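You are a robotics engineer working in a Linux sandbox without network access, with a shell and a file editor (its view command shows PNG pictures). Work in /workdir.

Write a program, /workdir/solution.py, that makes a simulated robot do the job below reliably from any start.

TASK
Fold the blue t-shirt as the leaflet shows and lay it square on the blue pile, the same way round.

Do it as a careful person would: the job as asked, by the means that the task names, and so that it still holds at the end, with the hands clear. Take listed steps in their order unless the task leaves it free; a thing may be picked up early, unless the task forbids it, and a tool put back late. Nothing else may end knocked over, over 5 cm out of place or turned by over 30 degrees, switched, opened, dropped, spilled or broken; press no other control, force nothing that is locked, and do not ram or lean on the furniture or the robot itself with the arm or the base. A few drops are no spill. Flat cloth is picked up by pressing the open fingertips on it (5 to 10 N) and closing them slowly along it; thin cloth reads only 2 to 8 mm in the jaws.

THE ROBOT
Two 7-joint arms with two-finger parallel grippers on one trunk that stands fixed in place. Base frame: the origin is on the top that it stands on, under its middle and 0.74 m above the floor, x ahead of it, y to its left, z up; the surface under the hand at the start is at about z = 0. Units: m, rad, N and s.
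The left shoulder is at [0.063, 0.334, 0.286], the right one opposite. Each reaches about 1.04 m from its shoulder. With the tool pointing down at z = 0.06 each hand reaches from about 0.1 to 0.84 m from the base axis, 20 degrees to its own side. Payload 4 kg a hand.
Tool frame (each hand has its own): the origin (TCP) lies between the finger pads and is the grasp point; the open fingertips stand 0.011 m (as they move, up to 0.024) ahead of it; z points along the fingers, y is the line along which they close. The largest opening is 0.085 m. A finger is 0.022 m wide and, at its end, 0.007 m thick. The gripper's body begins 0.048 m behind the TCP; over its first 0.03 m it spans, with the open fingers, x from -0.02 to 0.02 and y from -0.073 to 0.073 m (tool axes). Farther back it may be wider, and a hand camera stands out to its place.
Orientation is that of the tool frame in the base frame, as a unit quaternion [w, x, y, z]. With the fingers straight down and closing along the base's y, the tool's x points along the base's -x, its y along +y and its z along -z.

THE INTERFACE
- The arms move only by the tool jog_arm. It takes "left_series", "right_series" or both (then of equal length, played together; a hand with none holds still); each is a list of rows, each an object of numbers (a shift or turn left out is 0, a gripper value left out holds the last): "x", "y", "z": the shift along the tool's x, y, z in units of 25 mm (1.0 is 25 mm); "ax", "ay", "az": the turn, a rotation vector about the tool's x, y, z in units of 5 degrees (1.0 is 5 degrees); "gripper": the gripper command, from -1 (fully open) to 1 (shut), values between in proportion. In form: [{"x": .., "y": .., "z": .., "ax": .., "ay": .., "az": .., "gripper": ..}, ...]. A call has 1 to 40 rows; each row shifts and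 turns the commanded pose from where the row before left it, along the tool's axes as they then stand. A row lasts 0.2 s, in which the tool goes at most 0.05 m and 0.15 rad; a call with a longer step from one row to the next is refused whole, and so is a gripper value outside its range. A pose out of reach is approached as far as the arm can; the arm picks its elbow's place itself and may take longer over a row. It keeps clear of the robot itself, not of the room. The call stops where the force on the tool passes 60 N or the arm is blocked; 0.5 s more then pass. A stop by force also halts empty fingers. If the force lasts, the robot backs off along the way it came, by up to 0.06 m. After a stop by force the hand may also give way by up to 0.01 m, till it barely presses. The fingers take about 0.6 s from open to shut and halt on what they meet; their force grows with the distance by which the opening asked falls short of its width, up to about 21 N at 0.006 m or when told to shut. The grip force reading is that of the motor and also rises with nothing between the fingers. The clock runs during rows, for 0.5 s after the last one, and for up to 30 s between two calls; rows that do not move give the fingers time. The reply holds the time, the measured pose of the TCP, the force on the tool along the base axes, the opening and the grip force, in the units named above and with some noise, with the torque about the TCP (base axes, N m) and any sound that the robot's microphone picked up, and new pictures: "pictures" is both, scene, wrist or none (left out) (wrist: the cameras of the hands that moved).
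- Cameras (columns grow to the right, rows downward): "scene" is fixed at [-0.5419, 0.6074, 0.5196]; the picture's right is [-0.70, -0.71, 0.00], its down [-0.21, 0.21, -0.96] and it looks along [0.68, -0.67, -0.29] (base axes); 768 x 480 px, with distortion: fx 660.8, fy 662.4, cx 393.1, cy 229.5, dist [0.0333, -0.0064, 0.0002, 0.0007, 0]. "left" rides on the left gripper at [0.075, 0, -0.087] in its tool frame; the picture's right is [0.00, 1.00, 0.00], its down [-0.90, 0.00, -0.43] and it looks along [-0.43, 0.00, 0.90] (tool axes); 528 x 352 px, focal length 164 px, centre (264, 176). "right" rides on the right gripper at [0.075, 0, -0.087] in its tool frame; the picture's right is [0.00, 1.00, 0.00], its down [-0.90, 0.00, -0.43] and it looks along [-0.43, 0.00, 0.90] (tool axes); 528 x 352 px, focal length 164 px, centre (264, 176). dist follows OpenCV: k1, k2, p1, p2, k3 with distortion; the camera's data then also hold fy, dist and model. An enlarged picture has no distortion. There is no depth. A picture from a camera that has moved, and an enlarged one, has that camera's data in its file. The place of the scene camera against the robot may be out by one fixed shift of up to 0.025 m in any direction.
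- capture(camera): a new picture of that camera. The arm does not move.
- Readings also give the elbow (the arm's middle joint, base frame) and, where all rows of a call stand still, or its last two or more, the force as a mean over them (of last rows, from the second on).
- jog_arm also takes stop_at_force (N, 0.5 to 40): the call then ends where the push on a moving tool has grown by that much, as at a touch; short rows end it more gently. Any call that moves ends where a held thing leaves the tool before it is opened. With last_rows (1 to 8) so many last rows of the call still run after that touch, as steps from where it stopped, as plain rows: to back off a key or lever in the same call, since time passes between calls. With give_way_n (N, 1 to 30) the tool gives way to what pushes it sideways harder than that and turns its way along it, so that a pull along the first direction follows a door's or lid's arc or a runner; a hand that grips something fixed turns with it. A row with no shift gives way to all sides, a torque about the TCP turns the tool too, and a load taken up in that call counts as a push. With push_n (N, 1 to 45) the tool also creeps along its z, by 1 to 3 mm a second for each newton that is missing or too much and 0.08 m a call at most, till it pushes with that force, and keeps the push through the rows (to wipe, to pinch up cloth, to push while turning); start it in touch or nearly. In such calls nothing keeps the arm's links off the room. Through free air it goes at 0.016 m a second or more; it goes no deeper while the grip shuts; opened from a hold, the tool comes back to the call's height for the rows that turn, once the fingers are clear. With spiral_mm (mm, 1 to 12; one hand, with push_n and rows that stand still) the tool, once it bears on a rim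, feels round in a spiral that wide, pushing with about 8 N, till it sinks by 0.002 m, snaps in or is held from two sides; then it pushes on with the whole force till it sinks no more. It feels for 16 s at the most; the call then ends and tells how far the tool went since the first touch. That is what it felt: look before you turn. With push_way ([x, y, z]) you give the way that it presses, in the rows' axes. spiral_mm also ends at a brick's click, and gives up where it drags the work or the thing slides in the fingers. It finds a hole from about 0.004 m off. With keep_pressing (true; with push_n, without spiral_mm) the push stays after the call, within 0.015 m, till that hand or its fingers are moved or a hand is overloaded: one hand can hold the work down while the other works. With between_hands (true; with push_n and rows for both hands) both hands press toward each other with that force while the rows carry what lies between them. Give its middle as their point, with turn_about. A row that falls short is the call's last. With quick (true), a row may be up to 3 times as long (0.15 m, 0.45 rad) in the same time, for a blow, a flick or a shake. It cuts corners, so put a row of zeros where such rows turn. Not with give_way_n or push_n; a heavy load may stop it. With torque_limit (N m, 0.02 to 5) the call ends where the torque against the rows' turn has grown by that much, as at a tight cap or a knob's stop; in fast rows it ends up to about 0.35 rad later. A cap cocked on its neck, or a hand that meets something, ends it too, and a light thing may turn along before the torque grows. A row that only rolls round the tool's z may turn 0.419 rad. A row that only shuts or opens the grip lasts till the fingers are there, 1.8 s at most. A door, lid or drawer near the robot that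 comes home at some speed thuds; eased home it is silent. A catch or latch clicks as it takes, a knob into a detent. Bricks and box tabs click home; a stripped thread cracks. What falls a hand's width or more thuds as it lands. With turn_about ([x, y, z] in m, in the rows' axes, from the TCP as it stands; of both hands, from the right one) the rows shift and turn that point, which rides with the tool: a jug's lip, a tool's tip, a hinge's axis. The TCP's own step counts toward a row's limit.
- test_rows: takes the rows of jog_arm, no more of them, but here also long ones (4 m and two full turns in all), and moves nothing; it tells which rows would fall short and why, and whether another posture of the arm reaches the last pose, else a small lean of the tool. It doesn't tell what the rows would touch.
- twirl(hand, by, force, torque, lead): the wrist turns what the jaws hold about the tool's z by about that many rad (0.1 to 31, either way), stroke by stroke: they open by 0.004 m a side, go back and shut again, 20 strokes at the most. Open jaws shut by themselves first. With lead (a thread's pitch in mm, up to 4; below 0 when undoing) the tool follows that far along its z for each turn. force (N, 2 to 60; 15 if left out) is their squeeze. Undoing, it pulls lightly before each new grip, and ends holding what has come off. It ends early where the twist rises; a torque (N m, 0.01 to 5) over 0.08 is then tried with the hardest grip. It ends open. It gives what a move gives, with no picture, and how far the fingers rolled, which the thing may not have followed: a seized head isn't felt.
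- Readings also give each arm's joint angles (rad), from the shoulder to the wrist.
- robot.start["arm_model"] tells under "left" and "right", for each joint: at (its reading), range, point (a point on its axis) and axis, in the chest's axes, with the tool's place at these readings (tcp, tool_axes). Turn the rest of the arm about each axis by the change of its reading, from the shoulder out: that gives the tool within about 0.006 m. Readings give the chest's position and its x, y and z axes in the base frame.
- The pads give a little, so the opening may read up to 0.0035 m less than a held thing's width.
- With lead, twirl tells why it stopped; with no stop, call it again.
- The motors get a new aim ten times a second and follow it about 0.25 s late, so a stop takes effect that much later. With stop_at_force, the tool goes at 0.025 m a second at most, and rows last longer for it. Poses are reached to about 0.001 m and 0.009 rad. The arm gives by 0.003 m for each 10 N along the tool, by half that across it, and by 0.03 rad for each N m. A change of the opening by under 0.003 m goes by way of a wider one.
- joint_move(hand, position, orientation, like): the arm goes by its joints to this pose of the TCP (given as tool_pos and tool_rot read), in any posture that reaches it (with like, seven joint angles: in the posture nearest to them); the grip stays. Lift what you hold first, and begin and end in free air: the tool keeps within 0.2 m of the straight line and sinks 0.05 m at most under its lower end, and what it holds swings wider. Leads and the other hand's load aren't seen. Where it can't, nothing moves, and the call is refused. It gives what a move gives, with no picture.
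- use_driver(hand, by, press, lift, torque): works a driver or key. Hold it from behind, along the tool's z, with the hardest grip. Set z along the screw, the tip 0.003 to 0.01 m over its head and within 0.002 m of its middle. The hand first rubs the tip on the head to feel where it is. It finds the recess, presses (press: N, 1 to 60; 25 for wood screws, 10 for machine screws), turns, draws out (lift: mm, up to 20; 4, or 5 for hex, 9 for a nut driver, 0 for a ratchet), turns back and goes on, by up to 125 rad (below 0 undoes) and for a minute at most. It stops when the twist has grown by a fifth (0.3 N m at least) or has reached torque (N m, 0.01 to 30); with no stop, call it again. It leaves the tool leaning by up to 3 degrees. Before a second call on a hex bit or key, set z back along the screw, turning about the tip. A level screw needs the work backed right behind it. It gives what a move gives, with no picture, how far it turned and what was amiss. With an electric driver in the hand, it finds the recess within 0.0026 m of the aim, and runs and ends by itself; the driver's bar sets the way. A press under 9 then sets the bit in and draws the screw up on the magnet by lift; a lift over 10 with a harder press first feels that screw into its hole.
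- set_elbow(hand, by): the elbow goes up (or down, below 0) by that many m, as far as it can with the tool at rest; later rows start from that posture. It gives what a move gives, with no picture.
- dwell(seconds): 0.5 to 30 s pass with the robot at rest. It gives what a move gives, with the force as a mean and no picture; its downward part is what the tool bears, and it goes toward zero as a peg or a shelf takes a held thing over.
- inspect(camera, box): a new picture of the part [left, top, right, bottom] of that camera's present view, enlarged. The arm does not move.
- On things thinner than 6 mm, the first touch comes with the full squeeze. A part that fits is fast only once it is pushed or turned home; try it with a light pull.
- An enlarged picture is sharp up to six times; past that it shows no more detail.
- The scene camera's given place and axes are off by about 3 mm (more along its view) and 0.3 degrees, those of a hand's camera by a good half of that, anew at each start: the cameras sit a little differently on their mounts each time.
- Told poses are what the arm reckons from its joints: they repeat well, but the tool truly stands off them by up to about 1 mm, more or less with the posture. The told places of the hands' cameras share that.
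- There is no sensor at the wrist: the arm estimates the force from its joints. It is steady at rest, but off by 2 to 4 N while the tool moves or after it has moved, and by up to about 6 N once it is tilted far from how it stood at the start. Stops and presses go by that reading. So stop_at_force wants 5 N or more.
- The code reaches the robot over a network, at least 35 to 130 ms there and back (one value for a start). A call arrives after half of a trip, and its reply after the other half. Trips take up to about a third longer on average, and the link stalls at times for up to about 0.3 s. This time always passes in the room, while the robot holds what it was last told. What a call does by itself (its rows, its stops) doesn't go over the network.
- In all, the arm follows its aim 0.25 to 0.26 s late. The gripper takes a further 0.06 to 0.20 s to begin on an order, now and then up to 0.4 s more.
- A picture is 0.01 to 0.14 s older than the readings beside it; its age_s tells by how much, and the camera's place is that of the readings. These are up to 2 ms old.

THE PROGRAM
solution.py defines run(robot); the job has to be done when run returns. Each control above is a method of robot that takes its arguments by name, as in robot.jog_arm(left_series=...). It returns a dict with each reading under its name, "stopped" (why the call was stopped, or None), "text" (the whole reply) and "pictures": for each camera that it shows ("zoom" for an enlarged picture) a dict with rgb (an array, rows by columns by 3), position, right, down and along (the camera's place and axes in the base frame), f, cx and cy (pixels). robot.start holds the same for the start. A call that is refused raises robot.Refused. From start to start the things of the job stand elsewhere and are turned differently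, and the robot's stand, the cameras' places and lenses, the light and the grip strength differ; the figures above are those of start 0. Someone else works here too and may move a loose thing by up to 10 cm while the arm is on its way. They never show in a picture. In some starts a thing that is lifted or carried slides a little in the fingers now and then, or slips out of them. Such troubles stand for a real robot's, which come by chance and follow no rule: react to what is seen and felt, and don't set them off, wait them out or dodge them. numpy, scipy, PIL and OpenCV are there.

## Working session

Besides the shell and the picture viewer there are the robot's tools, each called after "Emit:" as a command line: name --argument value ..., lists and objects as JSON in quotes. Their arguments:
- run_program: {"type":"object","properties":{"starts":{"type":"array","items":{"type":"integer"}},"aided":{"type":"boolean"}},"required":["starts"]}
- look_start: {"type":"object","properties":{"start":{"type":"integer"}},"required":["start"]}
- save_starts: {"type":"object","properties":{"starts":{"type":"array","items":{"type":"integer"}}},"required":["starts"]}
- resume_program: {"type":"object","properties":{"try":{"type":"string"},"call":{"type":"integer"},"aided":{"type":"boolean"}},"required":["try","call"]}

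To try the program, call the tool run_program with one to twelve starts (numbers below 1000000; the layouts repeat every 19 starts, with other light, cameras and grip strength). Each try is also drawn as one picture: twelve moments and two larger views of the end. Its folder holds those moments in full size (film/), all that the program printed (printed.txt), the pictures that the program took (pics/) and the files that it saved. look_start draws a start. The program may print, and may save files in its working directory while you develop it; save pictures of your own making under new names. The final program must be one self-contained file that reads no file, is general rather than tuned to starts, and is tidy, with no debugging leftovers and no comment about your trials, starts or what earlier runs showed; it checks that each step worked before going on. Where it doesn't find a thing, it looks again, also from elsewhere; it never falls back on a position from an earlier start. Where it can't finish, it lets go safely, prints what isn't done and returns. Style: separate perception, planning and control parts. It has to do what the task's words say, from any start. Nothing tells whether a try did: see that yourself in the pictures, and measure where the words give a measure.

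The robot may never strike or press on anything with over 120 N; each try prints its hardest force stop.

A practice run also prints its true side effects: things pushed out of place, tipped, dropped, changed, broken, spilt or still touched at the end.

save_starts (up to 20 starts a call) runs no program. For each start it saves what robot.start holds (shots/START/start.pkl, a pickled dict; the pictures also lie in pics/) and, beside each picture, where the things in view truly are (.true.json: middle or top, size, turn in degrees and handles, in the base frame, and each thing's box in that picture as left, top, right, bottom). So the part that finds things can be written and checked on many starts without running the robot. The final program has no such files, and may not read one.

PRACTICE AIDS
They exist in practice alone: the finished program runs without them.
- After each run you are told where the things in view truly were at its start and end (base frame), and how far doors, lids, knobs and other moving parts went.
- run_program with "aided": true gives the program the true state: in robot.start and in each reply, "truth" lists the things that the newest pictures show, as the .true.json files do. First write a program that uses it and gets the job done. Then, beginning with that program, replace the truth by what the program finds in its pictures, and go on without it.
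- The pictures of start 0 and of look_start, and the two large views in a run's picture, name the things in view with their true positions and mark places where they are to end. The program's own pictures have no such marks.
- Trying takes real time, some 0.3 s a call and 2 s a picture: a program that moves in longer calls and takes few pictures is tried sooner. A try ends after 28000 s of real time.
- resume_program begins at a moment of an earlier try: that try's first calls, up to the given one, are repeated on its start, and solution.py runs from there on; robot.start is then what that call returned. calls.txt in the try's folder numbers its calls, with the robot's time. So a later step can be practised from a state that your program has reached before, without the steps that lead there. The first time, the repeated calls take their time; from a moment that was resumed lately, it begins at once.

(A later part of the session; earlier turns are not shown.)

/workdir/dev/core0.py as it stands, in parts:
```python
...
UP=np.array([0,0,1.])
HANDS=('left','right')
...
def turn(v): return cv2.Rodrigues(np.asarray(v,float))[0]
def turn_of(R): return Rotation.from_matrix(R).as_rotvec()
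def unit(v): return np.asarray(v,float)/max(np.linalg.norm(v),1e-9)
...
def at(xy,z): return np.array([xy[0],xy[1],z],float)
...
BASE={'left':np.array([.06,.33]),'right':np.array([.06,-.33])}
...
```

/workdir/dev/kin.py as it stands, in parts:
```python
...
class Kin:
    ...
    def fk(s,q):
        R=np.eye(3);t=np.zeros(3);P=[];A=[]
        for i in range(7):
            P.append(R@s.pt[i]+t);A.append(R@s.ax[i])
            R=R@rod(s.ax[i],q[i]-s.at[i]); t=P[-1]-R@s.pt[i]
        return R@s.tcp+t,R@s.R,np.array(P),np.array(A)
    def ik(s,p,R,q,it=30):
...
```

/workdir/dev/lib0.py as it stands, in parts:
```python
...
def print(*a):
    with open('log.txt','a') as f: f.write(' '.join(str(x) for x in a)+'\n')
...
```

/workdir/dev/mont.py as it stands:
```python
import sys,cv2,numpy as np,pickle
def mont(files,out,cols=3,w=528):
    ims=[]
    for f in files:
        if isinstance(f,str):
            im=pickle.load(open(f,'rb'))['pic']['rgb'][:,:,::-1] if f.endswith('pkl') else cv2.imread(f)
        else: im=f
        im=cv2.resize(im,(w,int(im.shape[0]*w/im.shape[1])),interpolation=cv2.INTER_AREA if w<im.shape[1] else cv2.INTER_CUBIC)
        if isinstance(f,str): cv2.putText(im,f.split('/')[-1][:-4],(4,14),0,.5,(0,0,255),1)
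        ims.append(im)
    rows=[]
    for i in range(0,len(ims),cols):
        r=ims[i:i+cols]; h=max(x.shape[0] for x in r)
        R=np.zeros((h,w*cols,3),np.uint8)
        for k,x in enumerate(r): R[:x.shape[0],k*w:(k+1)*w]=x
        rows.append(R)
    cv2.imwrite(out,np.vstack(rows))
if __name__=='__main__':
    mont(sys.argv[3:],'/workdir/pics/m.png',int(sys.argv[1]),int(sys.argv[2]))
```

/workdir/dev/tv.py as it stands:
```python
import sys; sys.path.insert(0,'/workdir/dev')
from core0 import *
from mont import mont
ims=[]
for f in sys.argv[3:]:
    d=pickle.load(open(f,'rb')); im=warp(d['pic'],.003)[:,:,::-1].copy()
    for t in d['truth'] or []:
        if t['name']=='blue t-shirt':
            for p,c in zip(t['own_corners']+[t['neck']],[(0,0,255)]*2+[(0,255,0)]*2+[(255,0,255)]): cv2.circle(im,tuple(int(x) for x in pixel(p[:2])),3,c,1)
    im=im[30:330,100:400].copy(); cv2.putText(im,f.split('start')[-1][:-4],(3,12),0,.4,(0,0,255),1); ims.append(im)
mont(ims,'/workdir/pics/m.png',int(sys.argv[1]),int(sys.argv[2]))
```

View /workdir/pics/m.png

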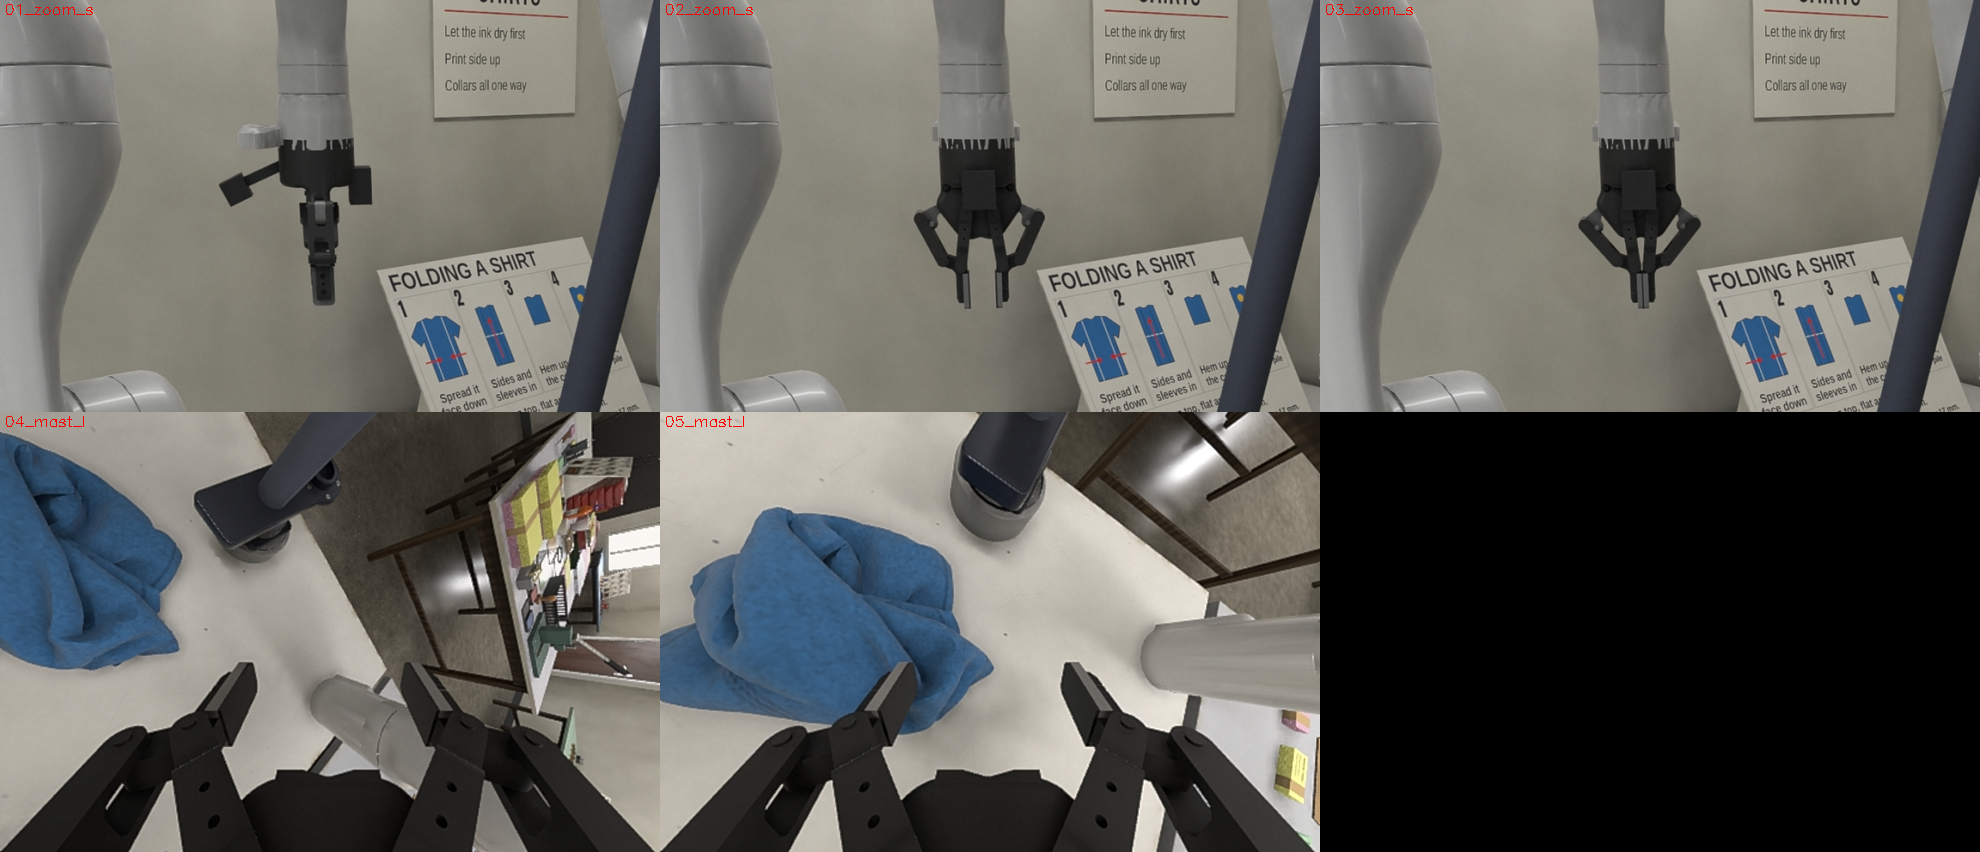

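```bash
cd /workdir; cat > /tmp/a.py <<'E'
import sys; sys.path.insert(0,'/workdir/dev')
from core0 import *
import kin
def ray(pic,u,v): return np.array(pic['position']),unit(np.array(pic['along'])+(u-pic['cx'])/pic['f']*np.array(pic['right'])+(v-pic['cy'])/pic['f']*np.array(pic['down']))
def tri(*rs):
    A=sum(np.eye(3)-np.outer(d,d) for o,d in rs); B=sum((np.eye(3)-np.outer(d,d))@o for o,d in rs); p=np.linalg.solve(A,B); return p.round(3),[np.linalg.norm(np.cross(p-o,d)).round(3) for o,d in rs]
a=pickle.load(open('runs/019_start0/04_mast_l.pkl','rb'))['pic'];b=pickle.load(open('runs/019_start0/05_mast_l.pkl','rb'))['pic']
print(tri(ray(a,196*.8,80*.8),ray(b,300*.8,42*.8)),tri(ray(a,222*.8,130*.8),ray(b,352*.8,80*.8)))
for p,u,v in((b,338,128),(b,292,85),(a,255,150)):
    o,d=ray(p,u*.8,v*.8); print(o-d*o[2]/d[2])
for u,v in((275,80),(350,3)):
    o,d=ray(a,u*.8,v*.8); print('pole',o-d*o[1]/d[1])
for s in range(19): print(s,np.round(pickle.load(open(f'shots/{s}/start.pkl','rb'))['pictures']['scene']['position'],2),end=' ')
print()
K={h:kin.Kin(h) for h in HANDS}
def sw(h,q):
    P=K[h].fk(q)[2]; S=at(BASE[h],.2858); u=unit(P[5]-S); up=unit(UP-u*u[2]); return P[3],(P[3]-S)@np.cross(up,u)
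err=[]
for s in(11,30):
  for q0,c0,path,q1,dt,st in pickle.load(open(f'runs/019_start{s}/ik.dat','rb')):
    for h in HANDS:
        q=q0[h]; p0,R0,_,_=K[h].fk(q); p,R=path[h][0]; rv=turn_of(R0.T@R)
        for t in np.linspace(0,1,20)[1:]: q,e=K[h].ik(p0+(p-p0)*t,R0@turn(rv*t),q)
        err.append([sw(h,q0[h])[1],sw(h,q1[h])[1],sw(h,q)[1],dt,q1[h][0],q1[h][2],q[0],q[2]])
err=np.array(err); np.set_printoptions(suppress=True,linewidth=200); print(err[:80:2].round(2))
print(np.abs(err[:,1]).mean(),np.abs(err[:,1]).max(),np.abs(err[:,1]-err[:,0]).mean(),np.abs(err[:,1]-err[:,2]).mean(),np.abs(err[:,1]-err[:,2]).max())
E
python /tmp/a.py
```

```text
(array([ 0.066, -0.029,  0.1  ]), [np.float64(0.001), np.float64(0.001)]) (array([0.076, 0.016, 0.107]), [np.float64(0.002), np.float64(0.002)])
[3.67921272e-02 2.60614914e-02 2.77555756e-17]
[ 0.02142819 -0.04402371  0.        ]
[0.02079228 0.04045678 0.        ]
pole [-0.00027875  0.          0.11728546]
pole [-0.03616086  0.          0.20878511]
0 [-0.54  0.61  0.52] 1 [-0.35 -0.14  0.45] 2 [-0.36 -0.13  0.39] 3 [-0.31  0.36  0.37] 4 [-0.27 -0.1   0.61] 5 [-0.11 -0.04  0.78] 6 [-0.09 -0.02  0.78] 7 [-0.24  0.46  0.38] 8 [-0.33 -0.05  0.47] 9 [-0.42 -0.07  0.32] 10 [-0.14 -0.33  0.98] 11 [-0.09 -0.02  0.79] 12 [-0.69 -0.05  0.47] 13 [-0.4  -0.15  0.41] 14 [-0.5  -0.21  0.94] 15 [-0.33 -0.14  0.53] 16 [-0.11 -0.04  0.78] 17 [-0.1  -0.02  0.78] 18 [-0.1  -0.05  0.78] 
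[[ 0.02 -0.03 -0.03  2.7   0.16 -0.55  0.14 -0.55]
 [-0.03  0.02  0.02  2.4   0.08 -0.38  0.07 -0.39]
 [ 0.02  0.02  0.02  3.2   0.09 -0.29  0.08 -0.3 ]
 [ 0.02  0.02  0.02  4.8   0.02 -0.46 -0.01 -0.48]
 [ 0.02  0.01  0.01  1.9  -0.2  -0.28 -0.2  -0.28]
 [ 0.01 -0.04 -0.03  1.7  -0.32 -0.4  -0.23 -0.32]
 [-0.04 -0.01 -0.01  1.4  -0.34 -0.45 -0.35 -0.45]
 [-0.01  0.02  0.03  2.   -0.09 -0.53 -0.22 -0.66]
 [ 0.02 -0.04 -0.04  1.7  -0.03 -0.51 -0.04 -0.52]
 [-0.04  0.01  0.01  3.2  -0.14 -0.39 -0.16 -0.39]
 [ 0.01  0.06  0.06  2.3   0.09 -0.55  0.11 -0.53]
 [ 0.06 -0.05 -0.05  3.    0.04 -0.66 -0.01 -0.69]
 [-0.05  0.02  0.02  4.   -0.3  -0.33 -0.27 -0.3 ]
 [ 0.02 -0.01 -0.01  3.2  -0.35 -0.27 -0.38 -0.29]
 [-0.01  0.02  0.02  3.5  -0.27 -0.38 -0.3  -0.4 ]
 [ 0.02 -0.08 -0.07  3.4  -0.04 -0.74  0.   -0.71]
 [-0.08  0.04  0.04  2.9  -0.27 -0.5  -0.28 -0.51]
 [ 0.04  0.03  0.03  3.    0.09 -0.58  0.09 -0.58]
 [ 0.03 -0.02 -0.02  2.    0.   -0.5  -0.01 -0.51]
 [-0.02  0.06  0.06  3.    0.02 -0.62  0.04 -0.58]
 [ 0.06  0.04  0.04  2.8  -0.15 -0.38 -0.16 -0.39]
 [ 0.04  0.02  0.02  2.4   0.09 -0.19  0.08 -0.2 ]
 [ 0.02 -0.   -0.    1.8   0.02 -0.17  0.01 -0.17]
 [-0.    0.03  0.03  1.6   0.29 -0.39  0.28 -0.39]
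 [ 0.03  0.07  0.05  3.   -0.47 -0.97 -0.3  -0.75]
 [ 0.07  0.08  0.08  3.7  -1.51 -1.93 -1.52 -1.93]
 [ 0.08 -0.02 -0.01  3.9  -1.84 -2.24 -1.94 -2.34]
 [-0.02 -0.06 -0.07  3.4  -2.04 -2.26 -1.97 -2.17]
 [-0.06 -0.09 -0.08  2.6  -2.22 -2.44 -2.23 -2.46]
 [-0.09 -0.02 -0.02  2.8  -1.46 -2.39 -1.47 -2.4 ]
 [-0.03 -0.15 -0.16  4.   -2.17 -1.98 -2.16 -1.96]
 [-0.15 -0.08 -0.08  3.4  -2.22 -2.51 -2.23 -2.53]
 [-0.08  0.05  0.06  2.7  -1.93 -2.61 -1.9  -2.59]
 [ 0.05 -0.07 -0.09  3.3  -1.94 -2.27 -1.79 -2.07]
 [-0.07 -0.08 -0.03  4.   -1.18 -1.68 -1.64 -2.27]
 [-0.08 -0.15 -0.15  2.   -1.62 -1.51 -1.61 -1.51]
 [-0.15  0.18  0.19  4.4  -0.68 -2.13 -0.66 -2.14]
 [ 0.18  0.18  0.19  4.2  -0.84 -1.99 -0.83 -1.99]
 [ 0.18  0.28  0.29  1.7  -0.84 -2.   -0.84 -2.  ]
 [ 0.28  0.09  0.09  3.3  -0.25 -1.23 -0.28 -1.25]]
0.06998360088526204 0.28461790222686784 0.06904013854536886 0.004007306087885093 0.07203540802871211
```

```bash
cd /workdir
python dev/tv.py 6 330 runs/007_start*/*laid1*.pkl runs/006_start*/*laid*.pkl
```

```text
(no output)
```

View /workdir/pics/m.png

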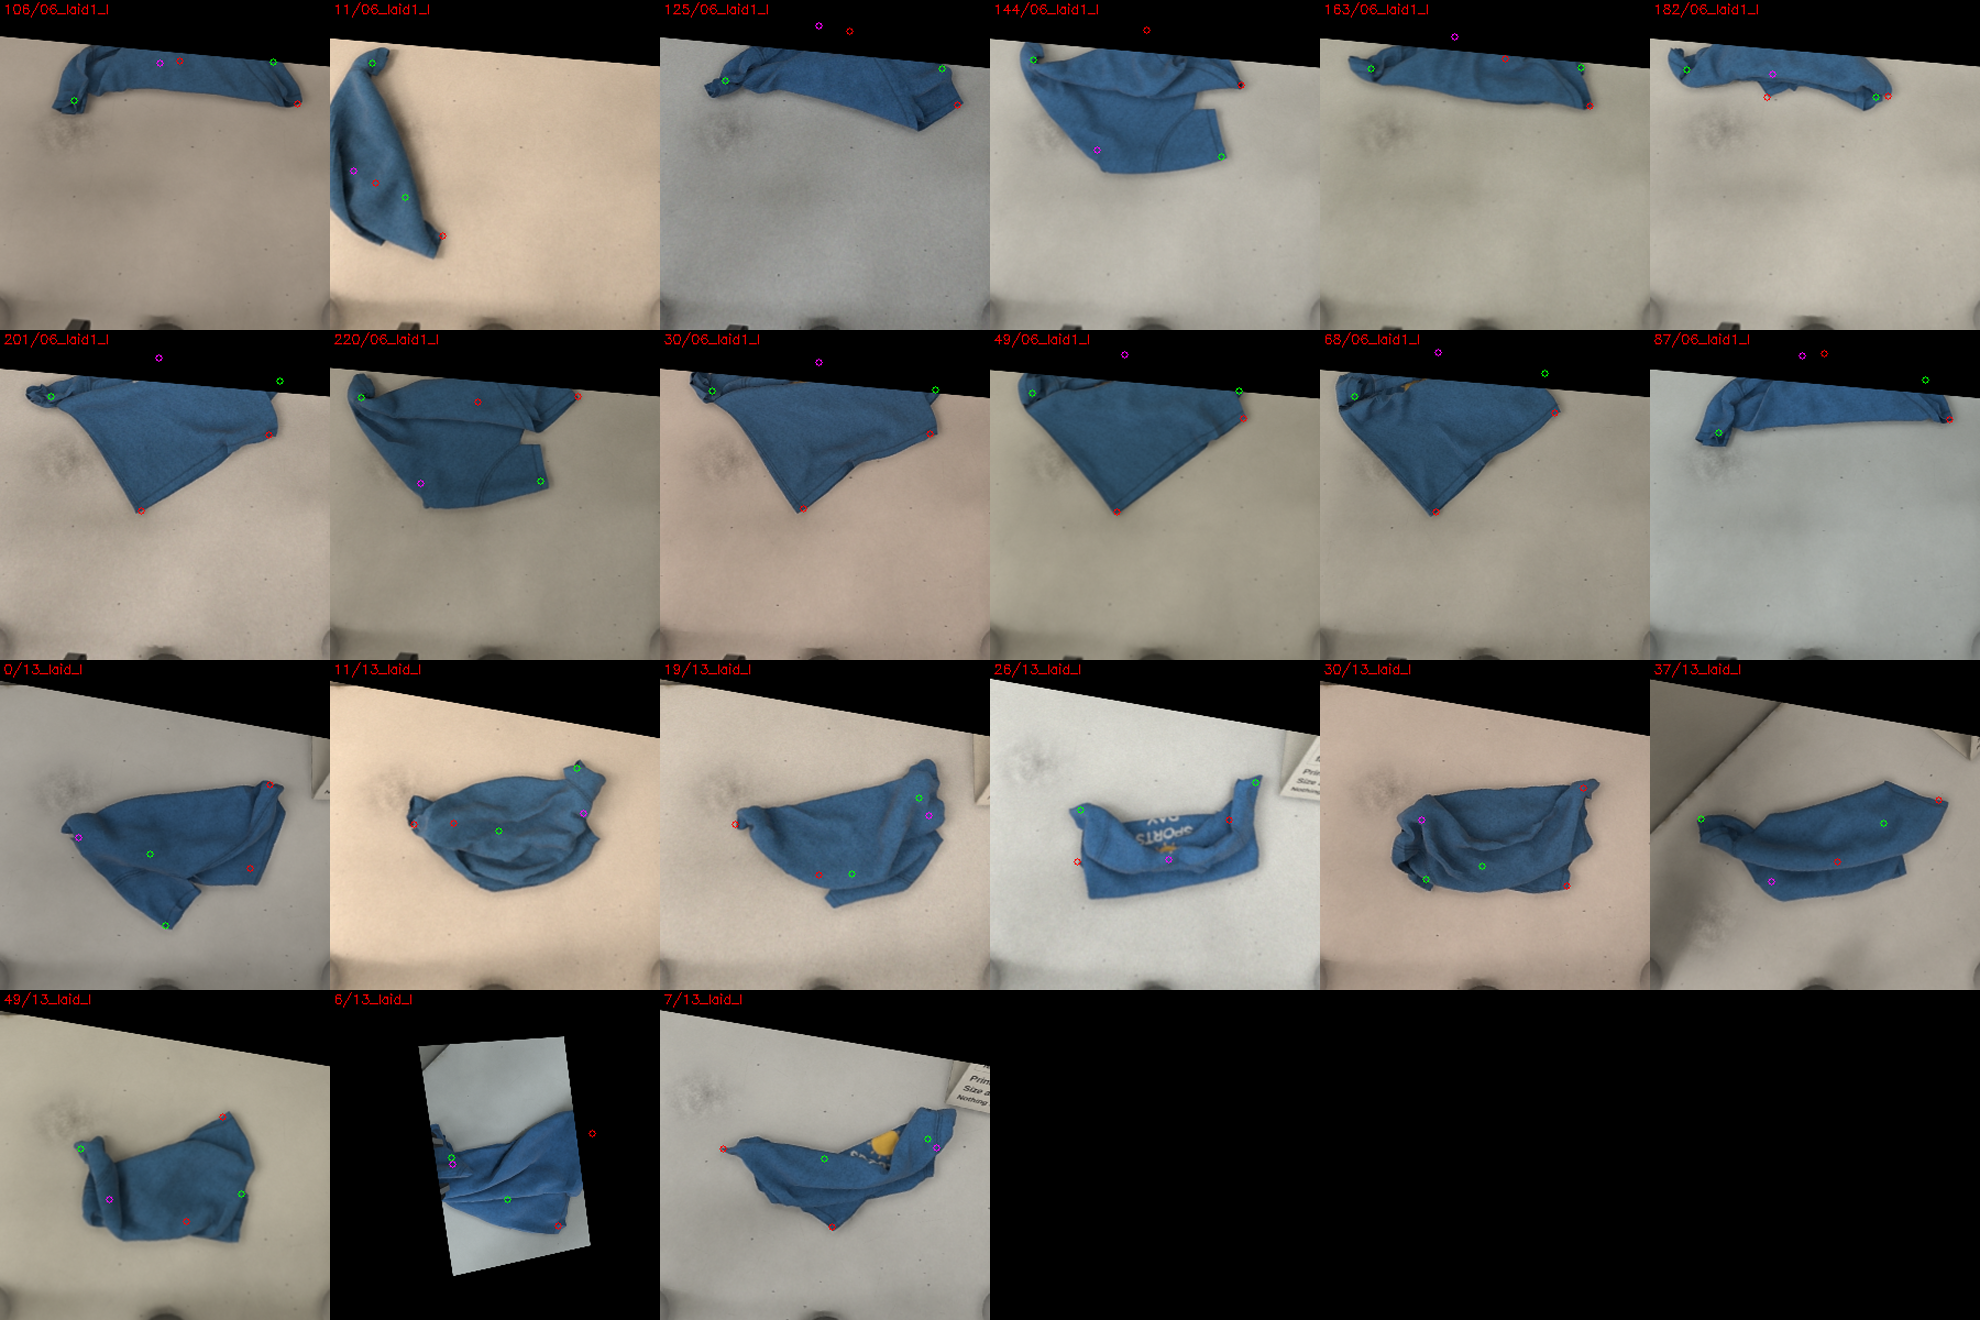

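```bash
cd /workdir; python dev/mont.py 6 330 $(for s in 0 1 2 3 4 5 6 7 8 9 10 11 12 13 14 15 16 17 18; do echo shots/$s/pics/000_left.png shots/$s/pics/000_right.png; done); python - <<'E'
import pickle,numpy as np
for s in range(19):
    d=pickle.load(open(f'/workdir/shots/{s}/start.pkl','rb')); print(s,np.round(d['left_tool_pos'],2),np.round(d['right_tool_pos'],2),np.round(d['left_joint angles'],1),np.round(d['right_joint angles'],1))
d=pickle.load(open('/workdir/runs/009_start30/01_laid3_l.pkl','rb'))['pic']; print(d['rgb'].shape,d['f'],d['cx'],d['cy'],d.keys())
E
```

```text
0 [ 0.46 -0.01  0.37] [ 0.44 -0.61  0.26] [ 0.7  0.5 -0.   1.   0.   1.6  2.4] [-0.4  0.4  0.4  1.5 -0.2  1.3 -2.4]
1 [ 0.45 -0.08  0.34] [ 0.37 -0.49  0.36] [ 0.8  0.6  0.1  0.8 -0.   1.7  2.4] [ 0.   0.1  0.5  1.6 -0.   1.4 -2.6]
2 [ 0.46 -0.    0.37] [ 0.4  -0.53  0.33] [ 0.6  0.5 -0.2  1.   0.1  1.6  2.4] [-0.2  0.2  0.5  1.6 -0.1  1.4 -2.5]
3 [ 0.46 -0.03  0.36] [ 0.45 -0.48  0.36] [ 0.7  0.6  0.   0.9 -0.   1.7  2.4] [ 0.2  0.3  0.9  1.4 -0.2  1.5 -2.5]
4 [ 0.46 -0.02  0.36] [ 0.4  -0.5   0.36] [ 0.7  0.6 -0.   0.9  0.   1.7  2.4] [-0.1  0.2  0.5  1.5 -0.1  1.5 -2.6]
5 [ 0.46 -0.04  0.36] [ 0.44 -0.51  0.31] [ 0.7  0.6  0.   0.9 -0.   1.7  2.4] [ 0.1  0.3  0.7  1.5 -0.2  1.4 -2.5]
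6 [ 0.45 -0.08  0.35] [ 0.45 -0.63  0.28] [ 0.8  0.7  0.1  0.8 -0.   1.7  2.4] [-0.4  0.5  0.4  1.3 -0.2  1.4 -2.3]
7 [0.46 0.06 0.36] [ 0.41 -0.36  0.29] [ 0.4  0.4 -0.3  1.2  0.1  1.6  2.5] [-2.2 -0.7 -1.3  1.8 -0.7  1.6 -2.2]
8 [ 0.46 -0.03  0.37] [ 0.46 -0.59  0.27] [ 0.7  0.6  0.   0.9 -0.   1.7  2.4] [-0.3  0.5  0.4  1.4 -0.2  1.3 -2.4]
9 [ 0.45 -0.09  0.3 ] [ 0.36 -0.53  0.35] [ 0.8  0.7  0.   0.9 -0.   1.6  2.3] [-0.2  0.1  0.4  1.6 -0.1  1.4 -2.5]
10 [ 0.46 -0.06  0.36] [ 0.43 -0.61  0.26] [ 0.8  0.6  0.1  0.8 -0.1  1.7  2.4] [-0.5  0.4  0.3  1.5 -0.1  1.2 -2.4]
11 [ 0.46 -0.02  0.36] [ 0.38 -0.57  0.34] [ 0.6  0.6 -0.2  0.9  0.1  1.7  2.4] [-0.4  0.2  0.4  1.5 -0.1  1.4 -2.4]
12 [ 0.46 -0.04  0.36] [ 0.42 -0.47  0.32] [ 0.7  0.6 -0.   0.9  0.   1.7  2.4] [ 0.4  0.2  1.   1.6 -0.2  1.4 -2.5]
13 [ 0.54 -0.03  0.29] [ 0.42 -0.54  0.36] [ 0.6  0.8 -0.1  0.8  0.1  1.6  2.5] [-0.1  0.3  0.5  1.4 -0.1  1.5 -2.5]
14 [ 0.46 -0.02  0.36] [ 0.43 -0.61  0.28] [0.7 0.6 0.  0.9 0.  1.7 2.4] [-0.5  0.4  0.3  1.4 -0.1  1.3 -2.4]
15 [ 0.45 -0.08  0.3 ] [ 0.41 -0.45  0.36] [ 0.8  0.7  0.   1.  -0.   1.5  2.3] [ 0.6  0.2  1.2  1.6 -0.2  1.5 -2.6]
16 [ 0.46 -0.01  0.36] [ 0.4  -0.56  0.31] [ 0.7  0.5 -0.   1.   0.   1.7  2.4] [-0.3  0.3  0.5  1.5 -0.1  1.4 -2.4]
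17 [ 0.46 -0.05  0.36] [ 0.42 -0.62  0.32] [ 0.7  0.6 -0.   0.8  0.   1.7  2.4] [-0.4  0.4  0.5  1.4 -0.2  1.4 -2.3]
18 [ 0.46 -0.04  0.37] [ 0.37 -0.51  0.34] [ 0.8  0.6  0.   0.9 -0.   1.7  2.4] [-0.   0.1  0.6  1.6 -0.1  1.4 -2.5]
(352, 528, 3) 249.0 264.0 267.0 dict_keys(['position', 'right', 'down', 'along', 'f', 'cx', 'cy', 'age_s', 'rgb'])
```

View /workdir/pics/m.png

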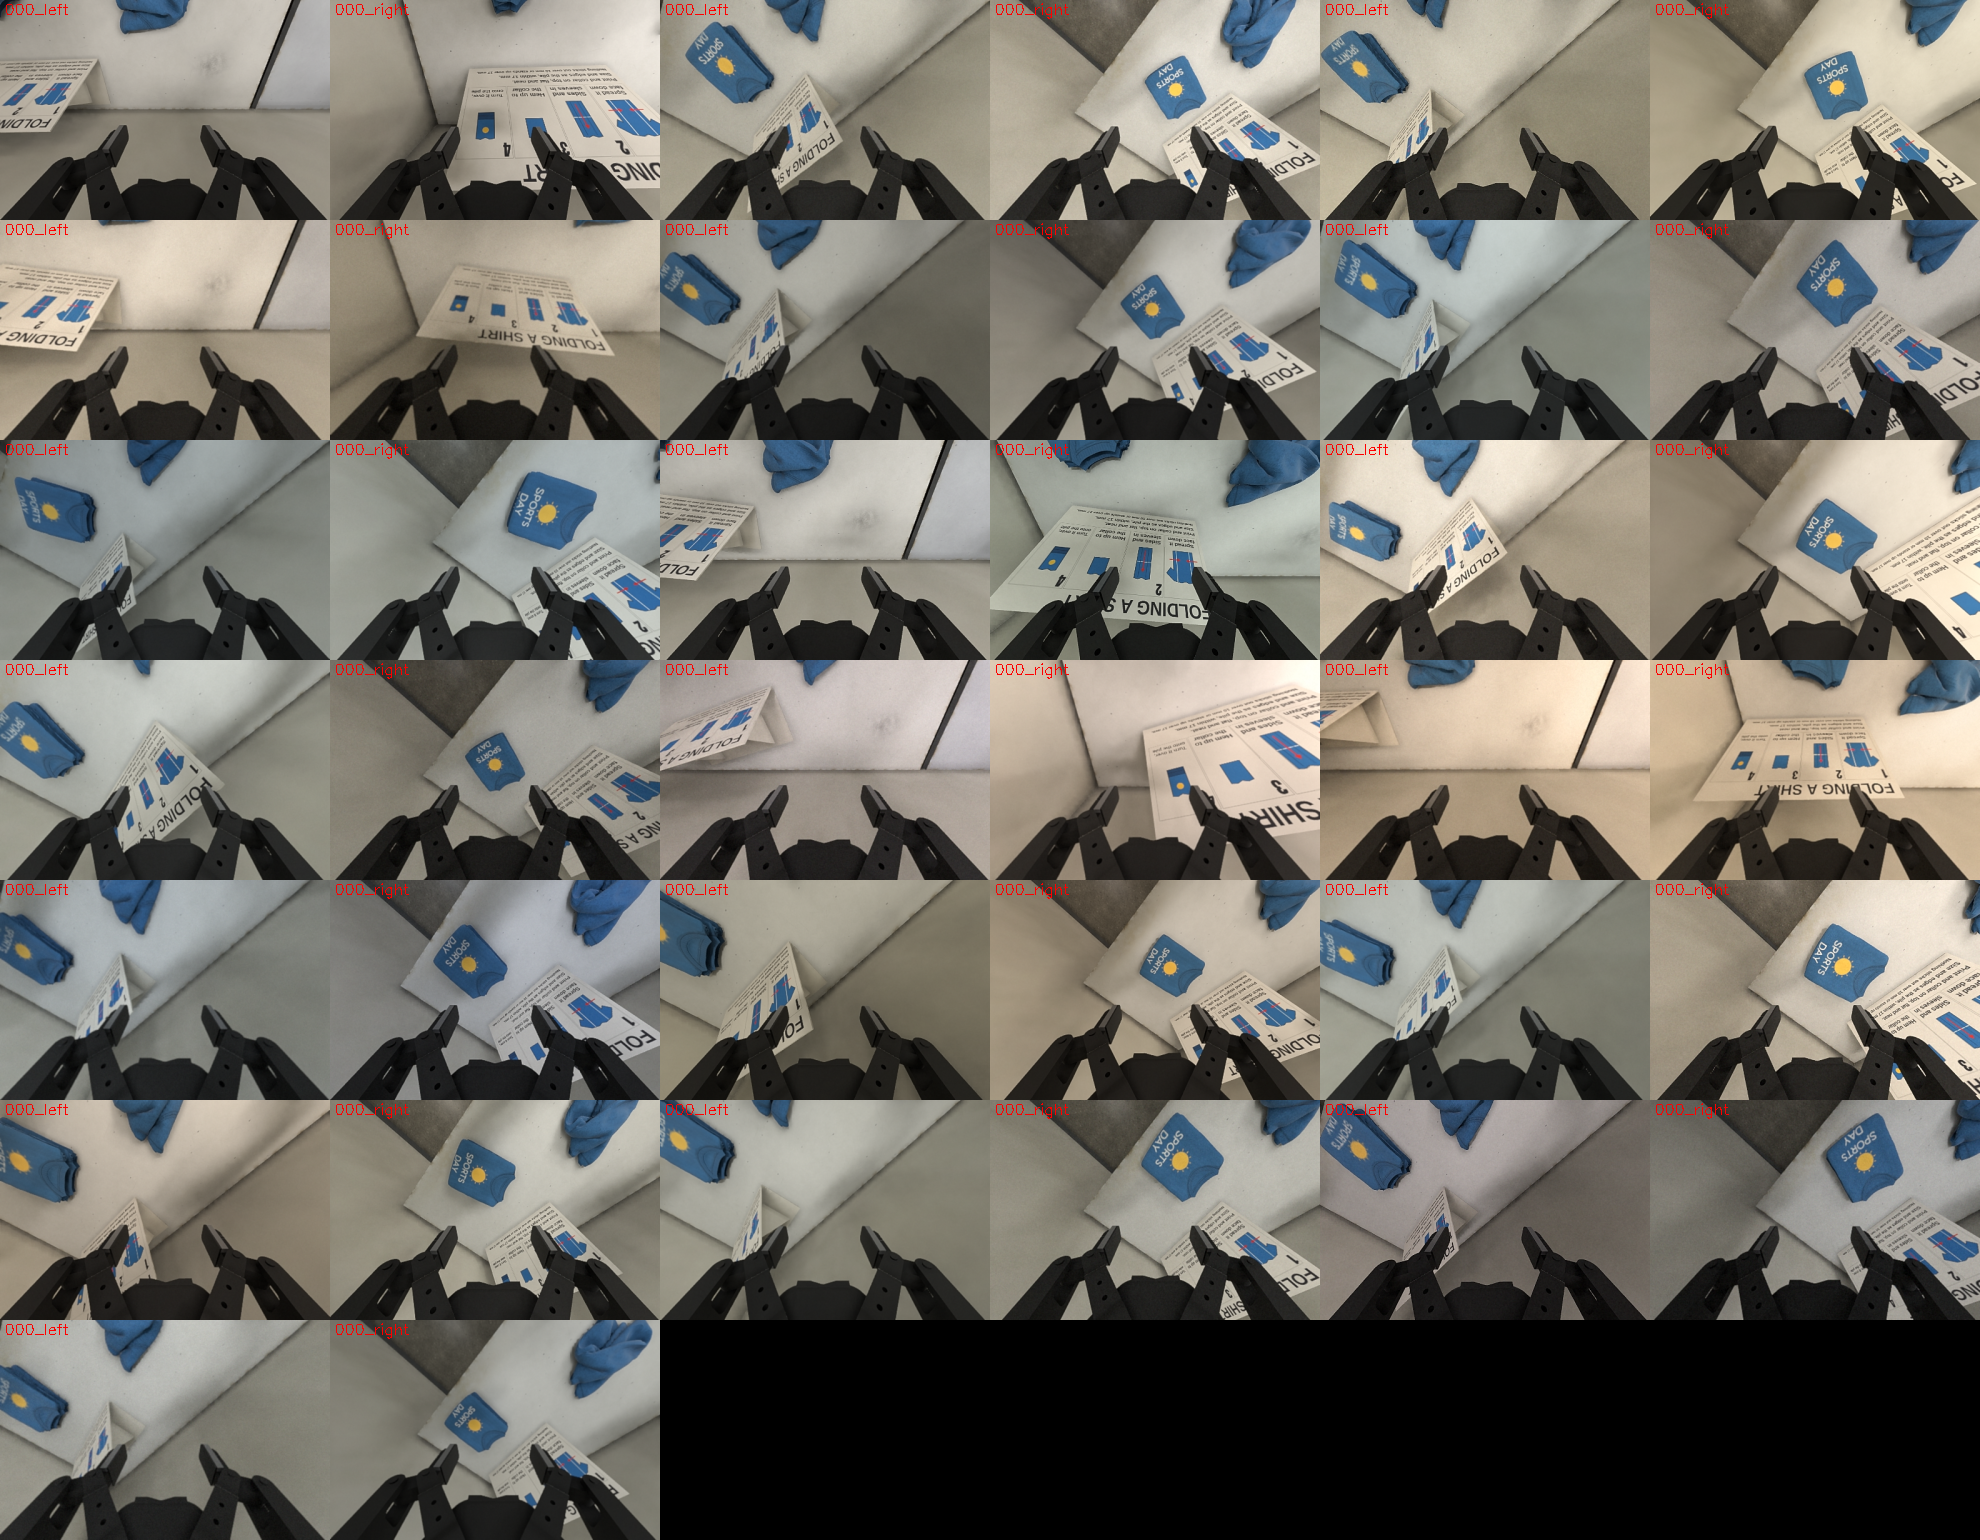

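```bash
cd /workdir; ls; ls dev runs; wc -l dev/*.py
```

```text
dev
pics
runs
shots
solution.py
start0
dev:
core0.py
e1.py
e2.py
e3.py
e4.py
e5.py
e6.py
e7.py
e8.py
e9.py
ex.py
kin.py
lay.py
lib0.py
mont.py
show.sh
top.py
tv.py

runs:
002_start0
003_start0
004_start0
004_start16
004_start5
004_start8
005_start0
005_start11
005_start3
005_start7
006_start0
006_start11
006_start18
006_start19
006_start26
006_start30
006_start37
006_start49
006_start6
006_start7
007_start106
007_start11
007_start125
007_start144
007_start163
007_start182
007_start201
007_start220
007_start30
007_start49
007_start68
007_start87
008_start30
009_start30
010_start30
011_start30
012_start30
013_start30
014_start30
015_start30
016_start30
017_start30
018_start30
019_start0
019_start11
019_start30
  114 dev/core0.py
   22 dev/e1.py
   40 dev/e2.py
  112 dev/e3.py
   11 dev/e4.py
   14 dev/e5.py
   22 dev/e6.py
   13 dev/e7.py
   27 dev/e8.py
   33 dev/e9.py
   42 dev/ex.py
   47 dev/kin.py
   32 dev/lay.py
   69 dev/lib0.py
   19 dev/mont.py
   28 dev/top.py
   11 dev/tv.py
  656 total
```

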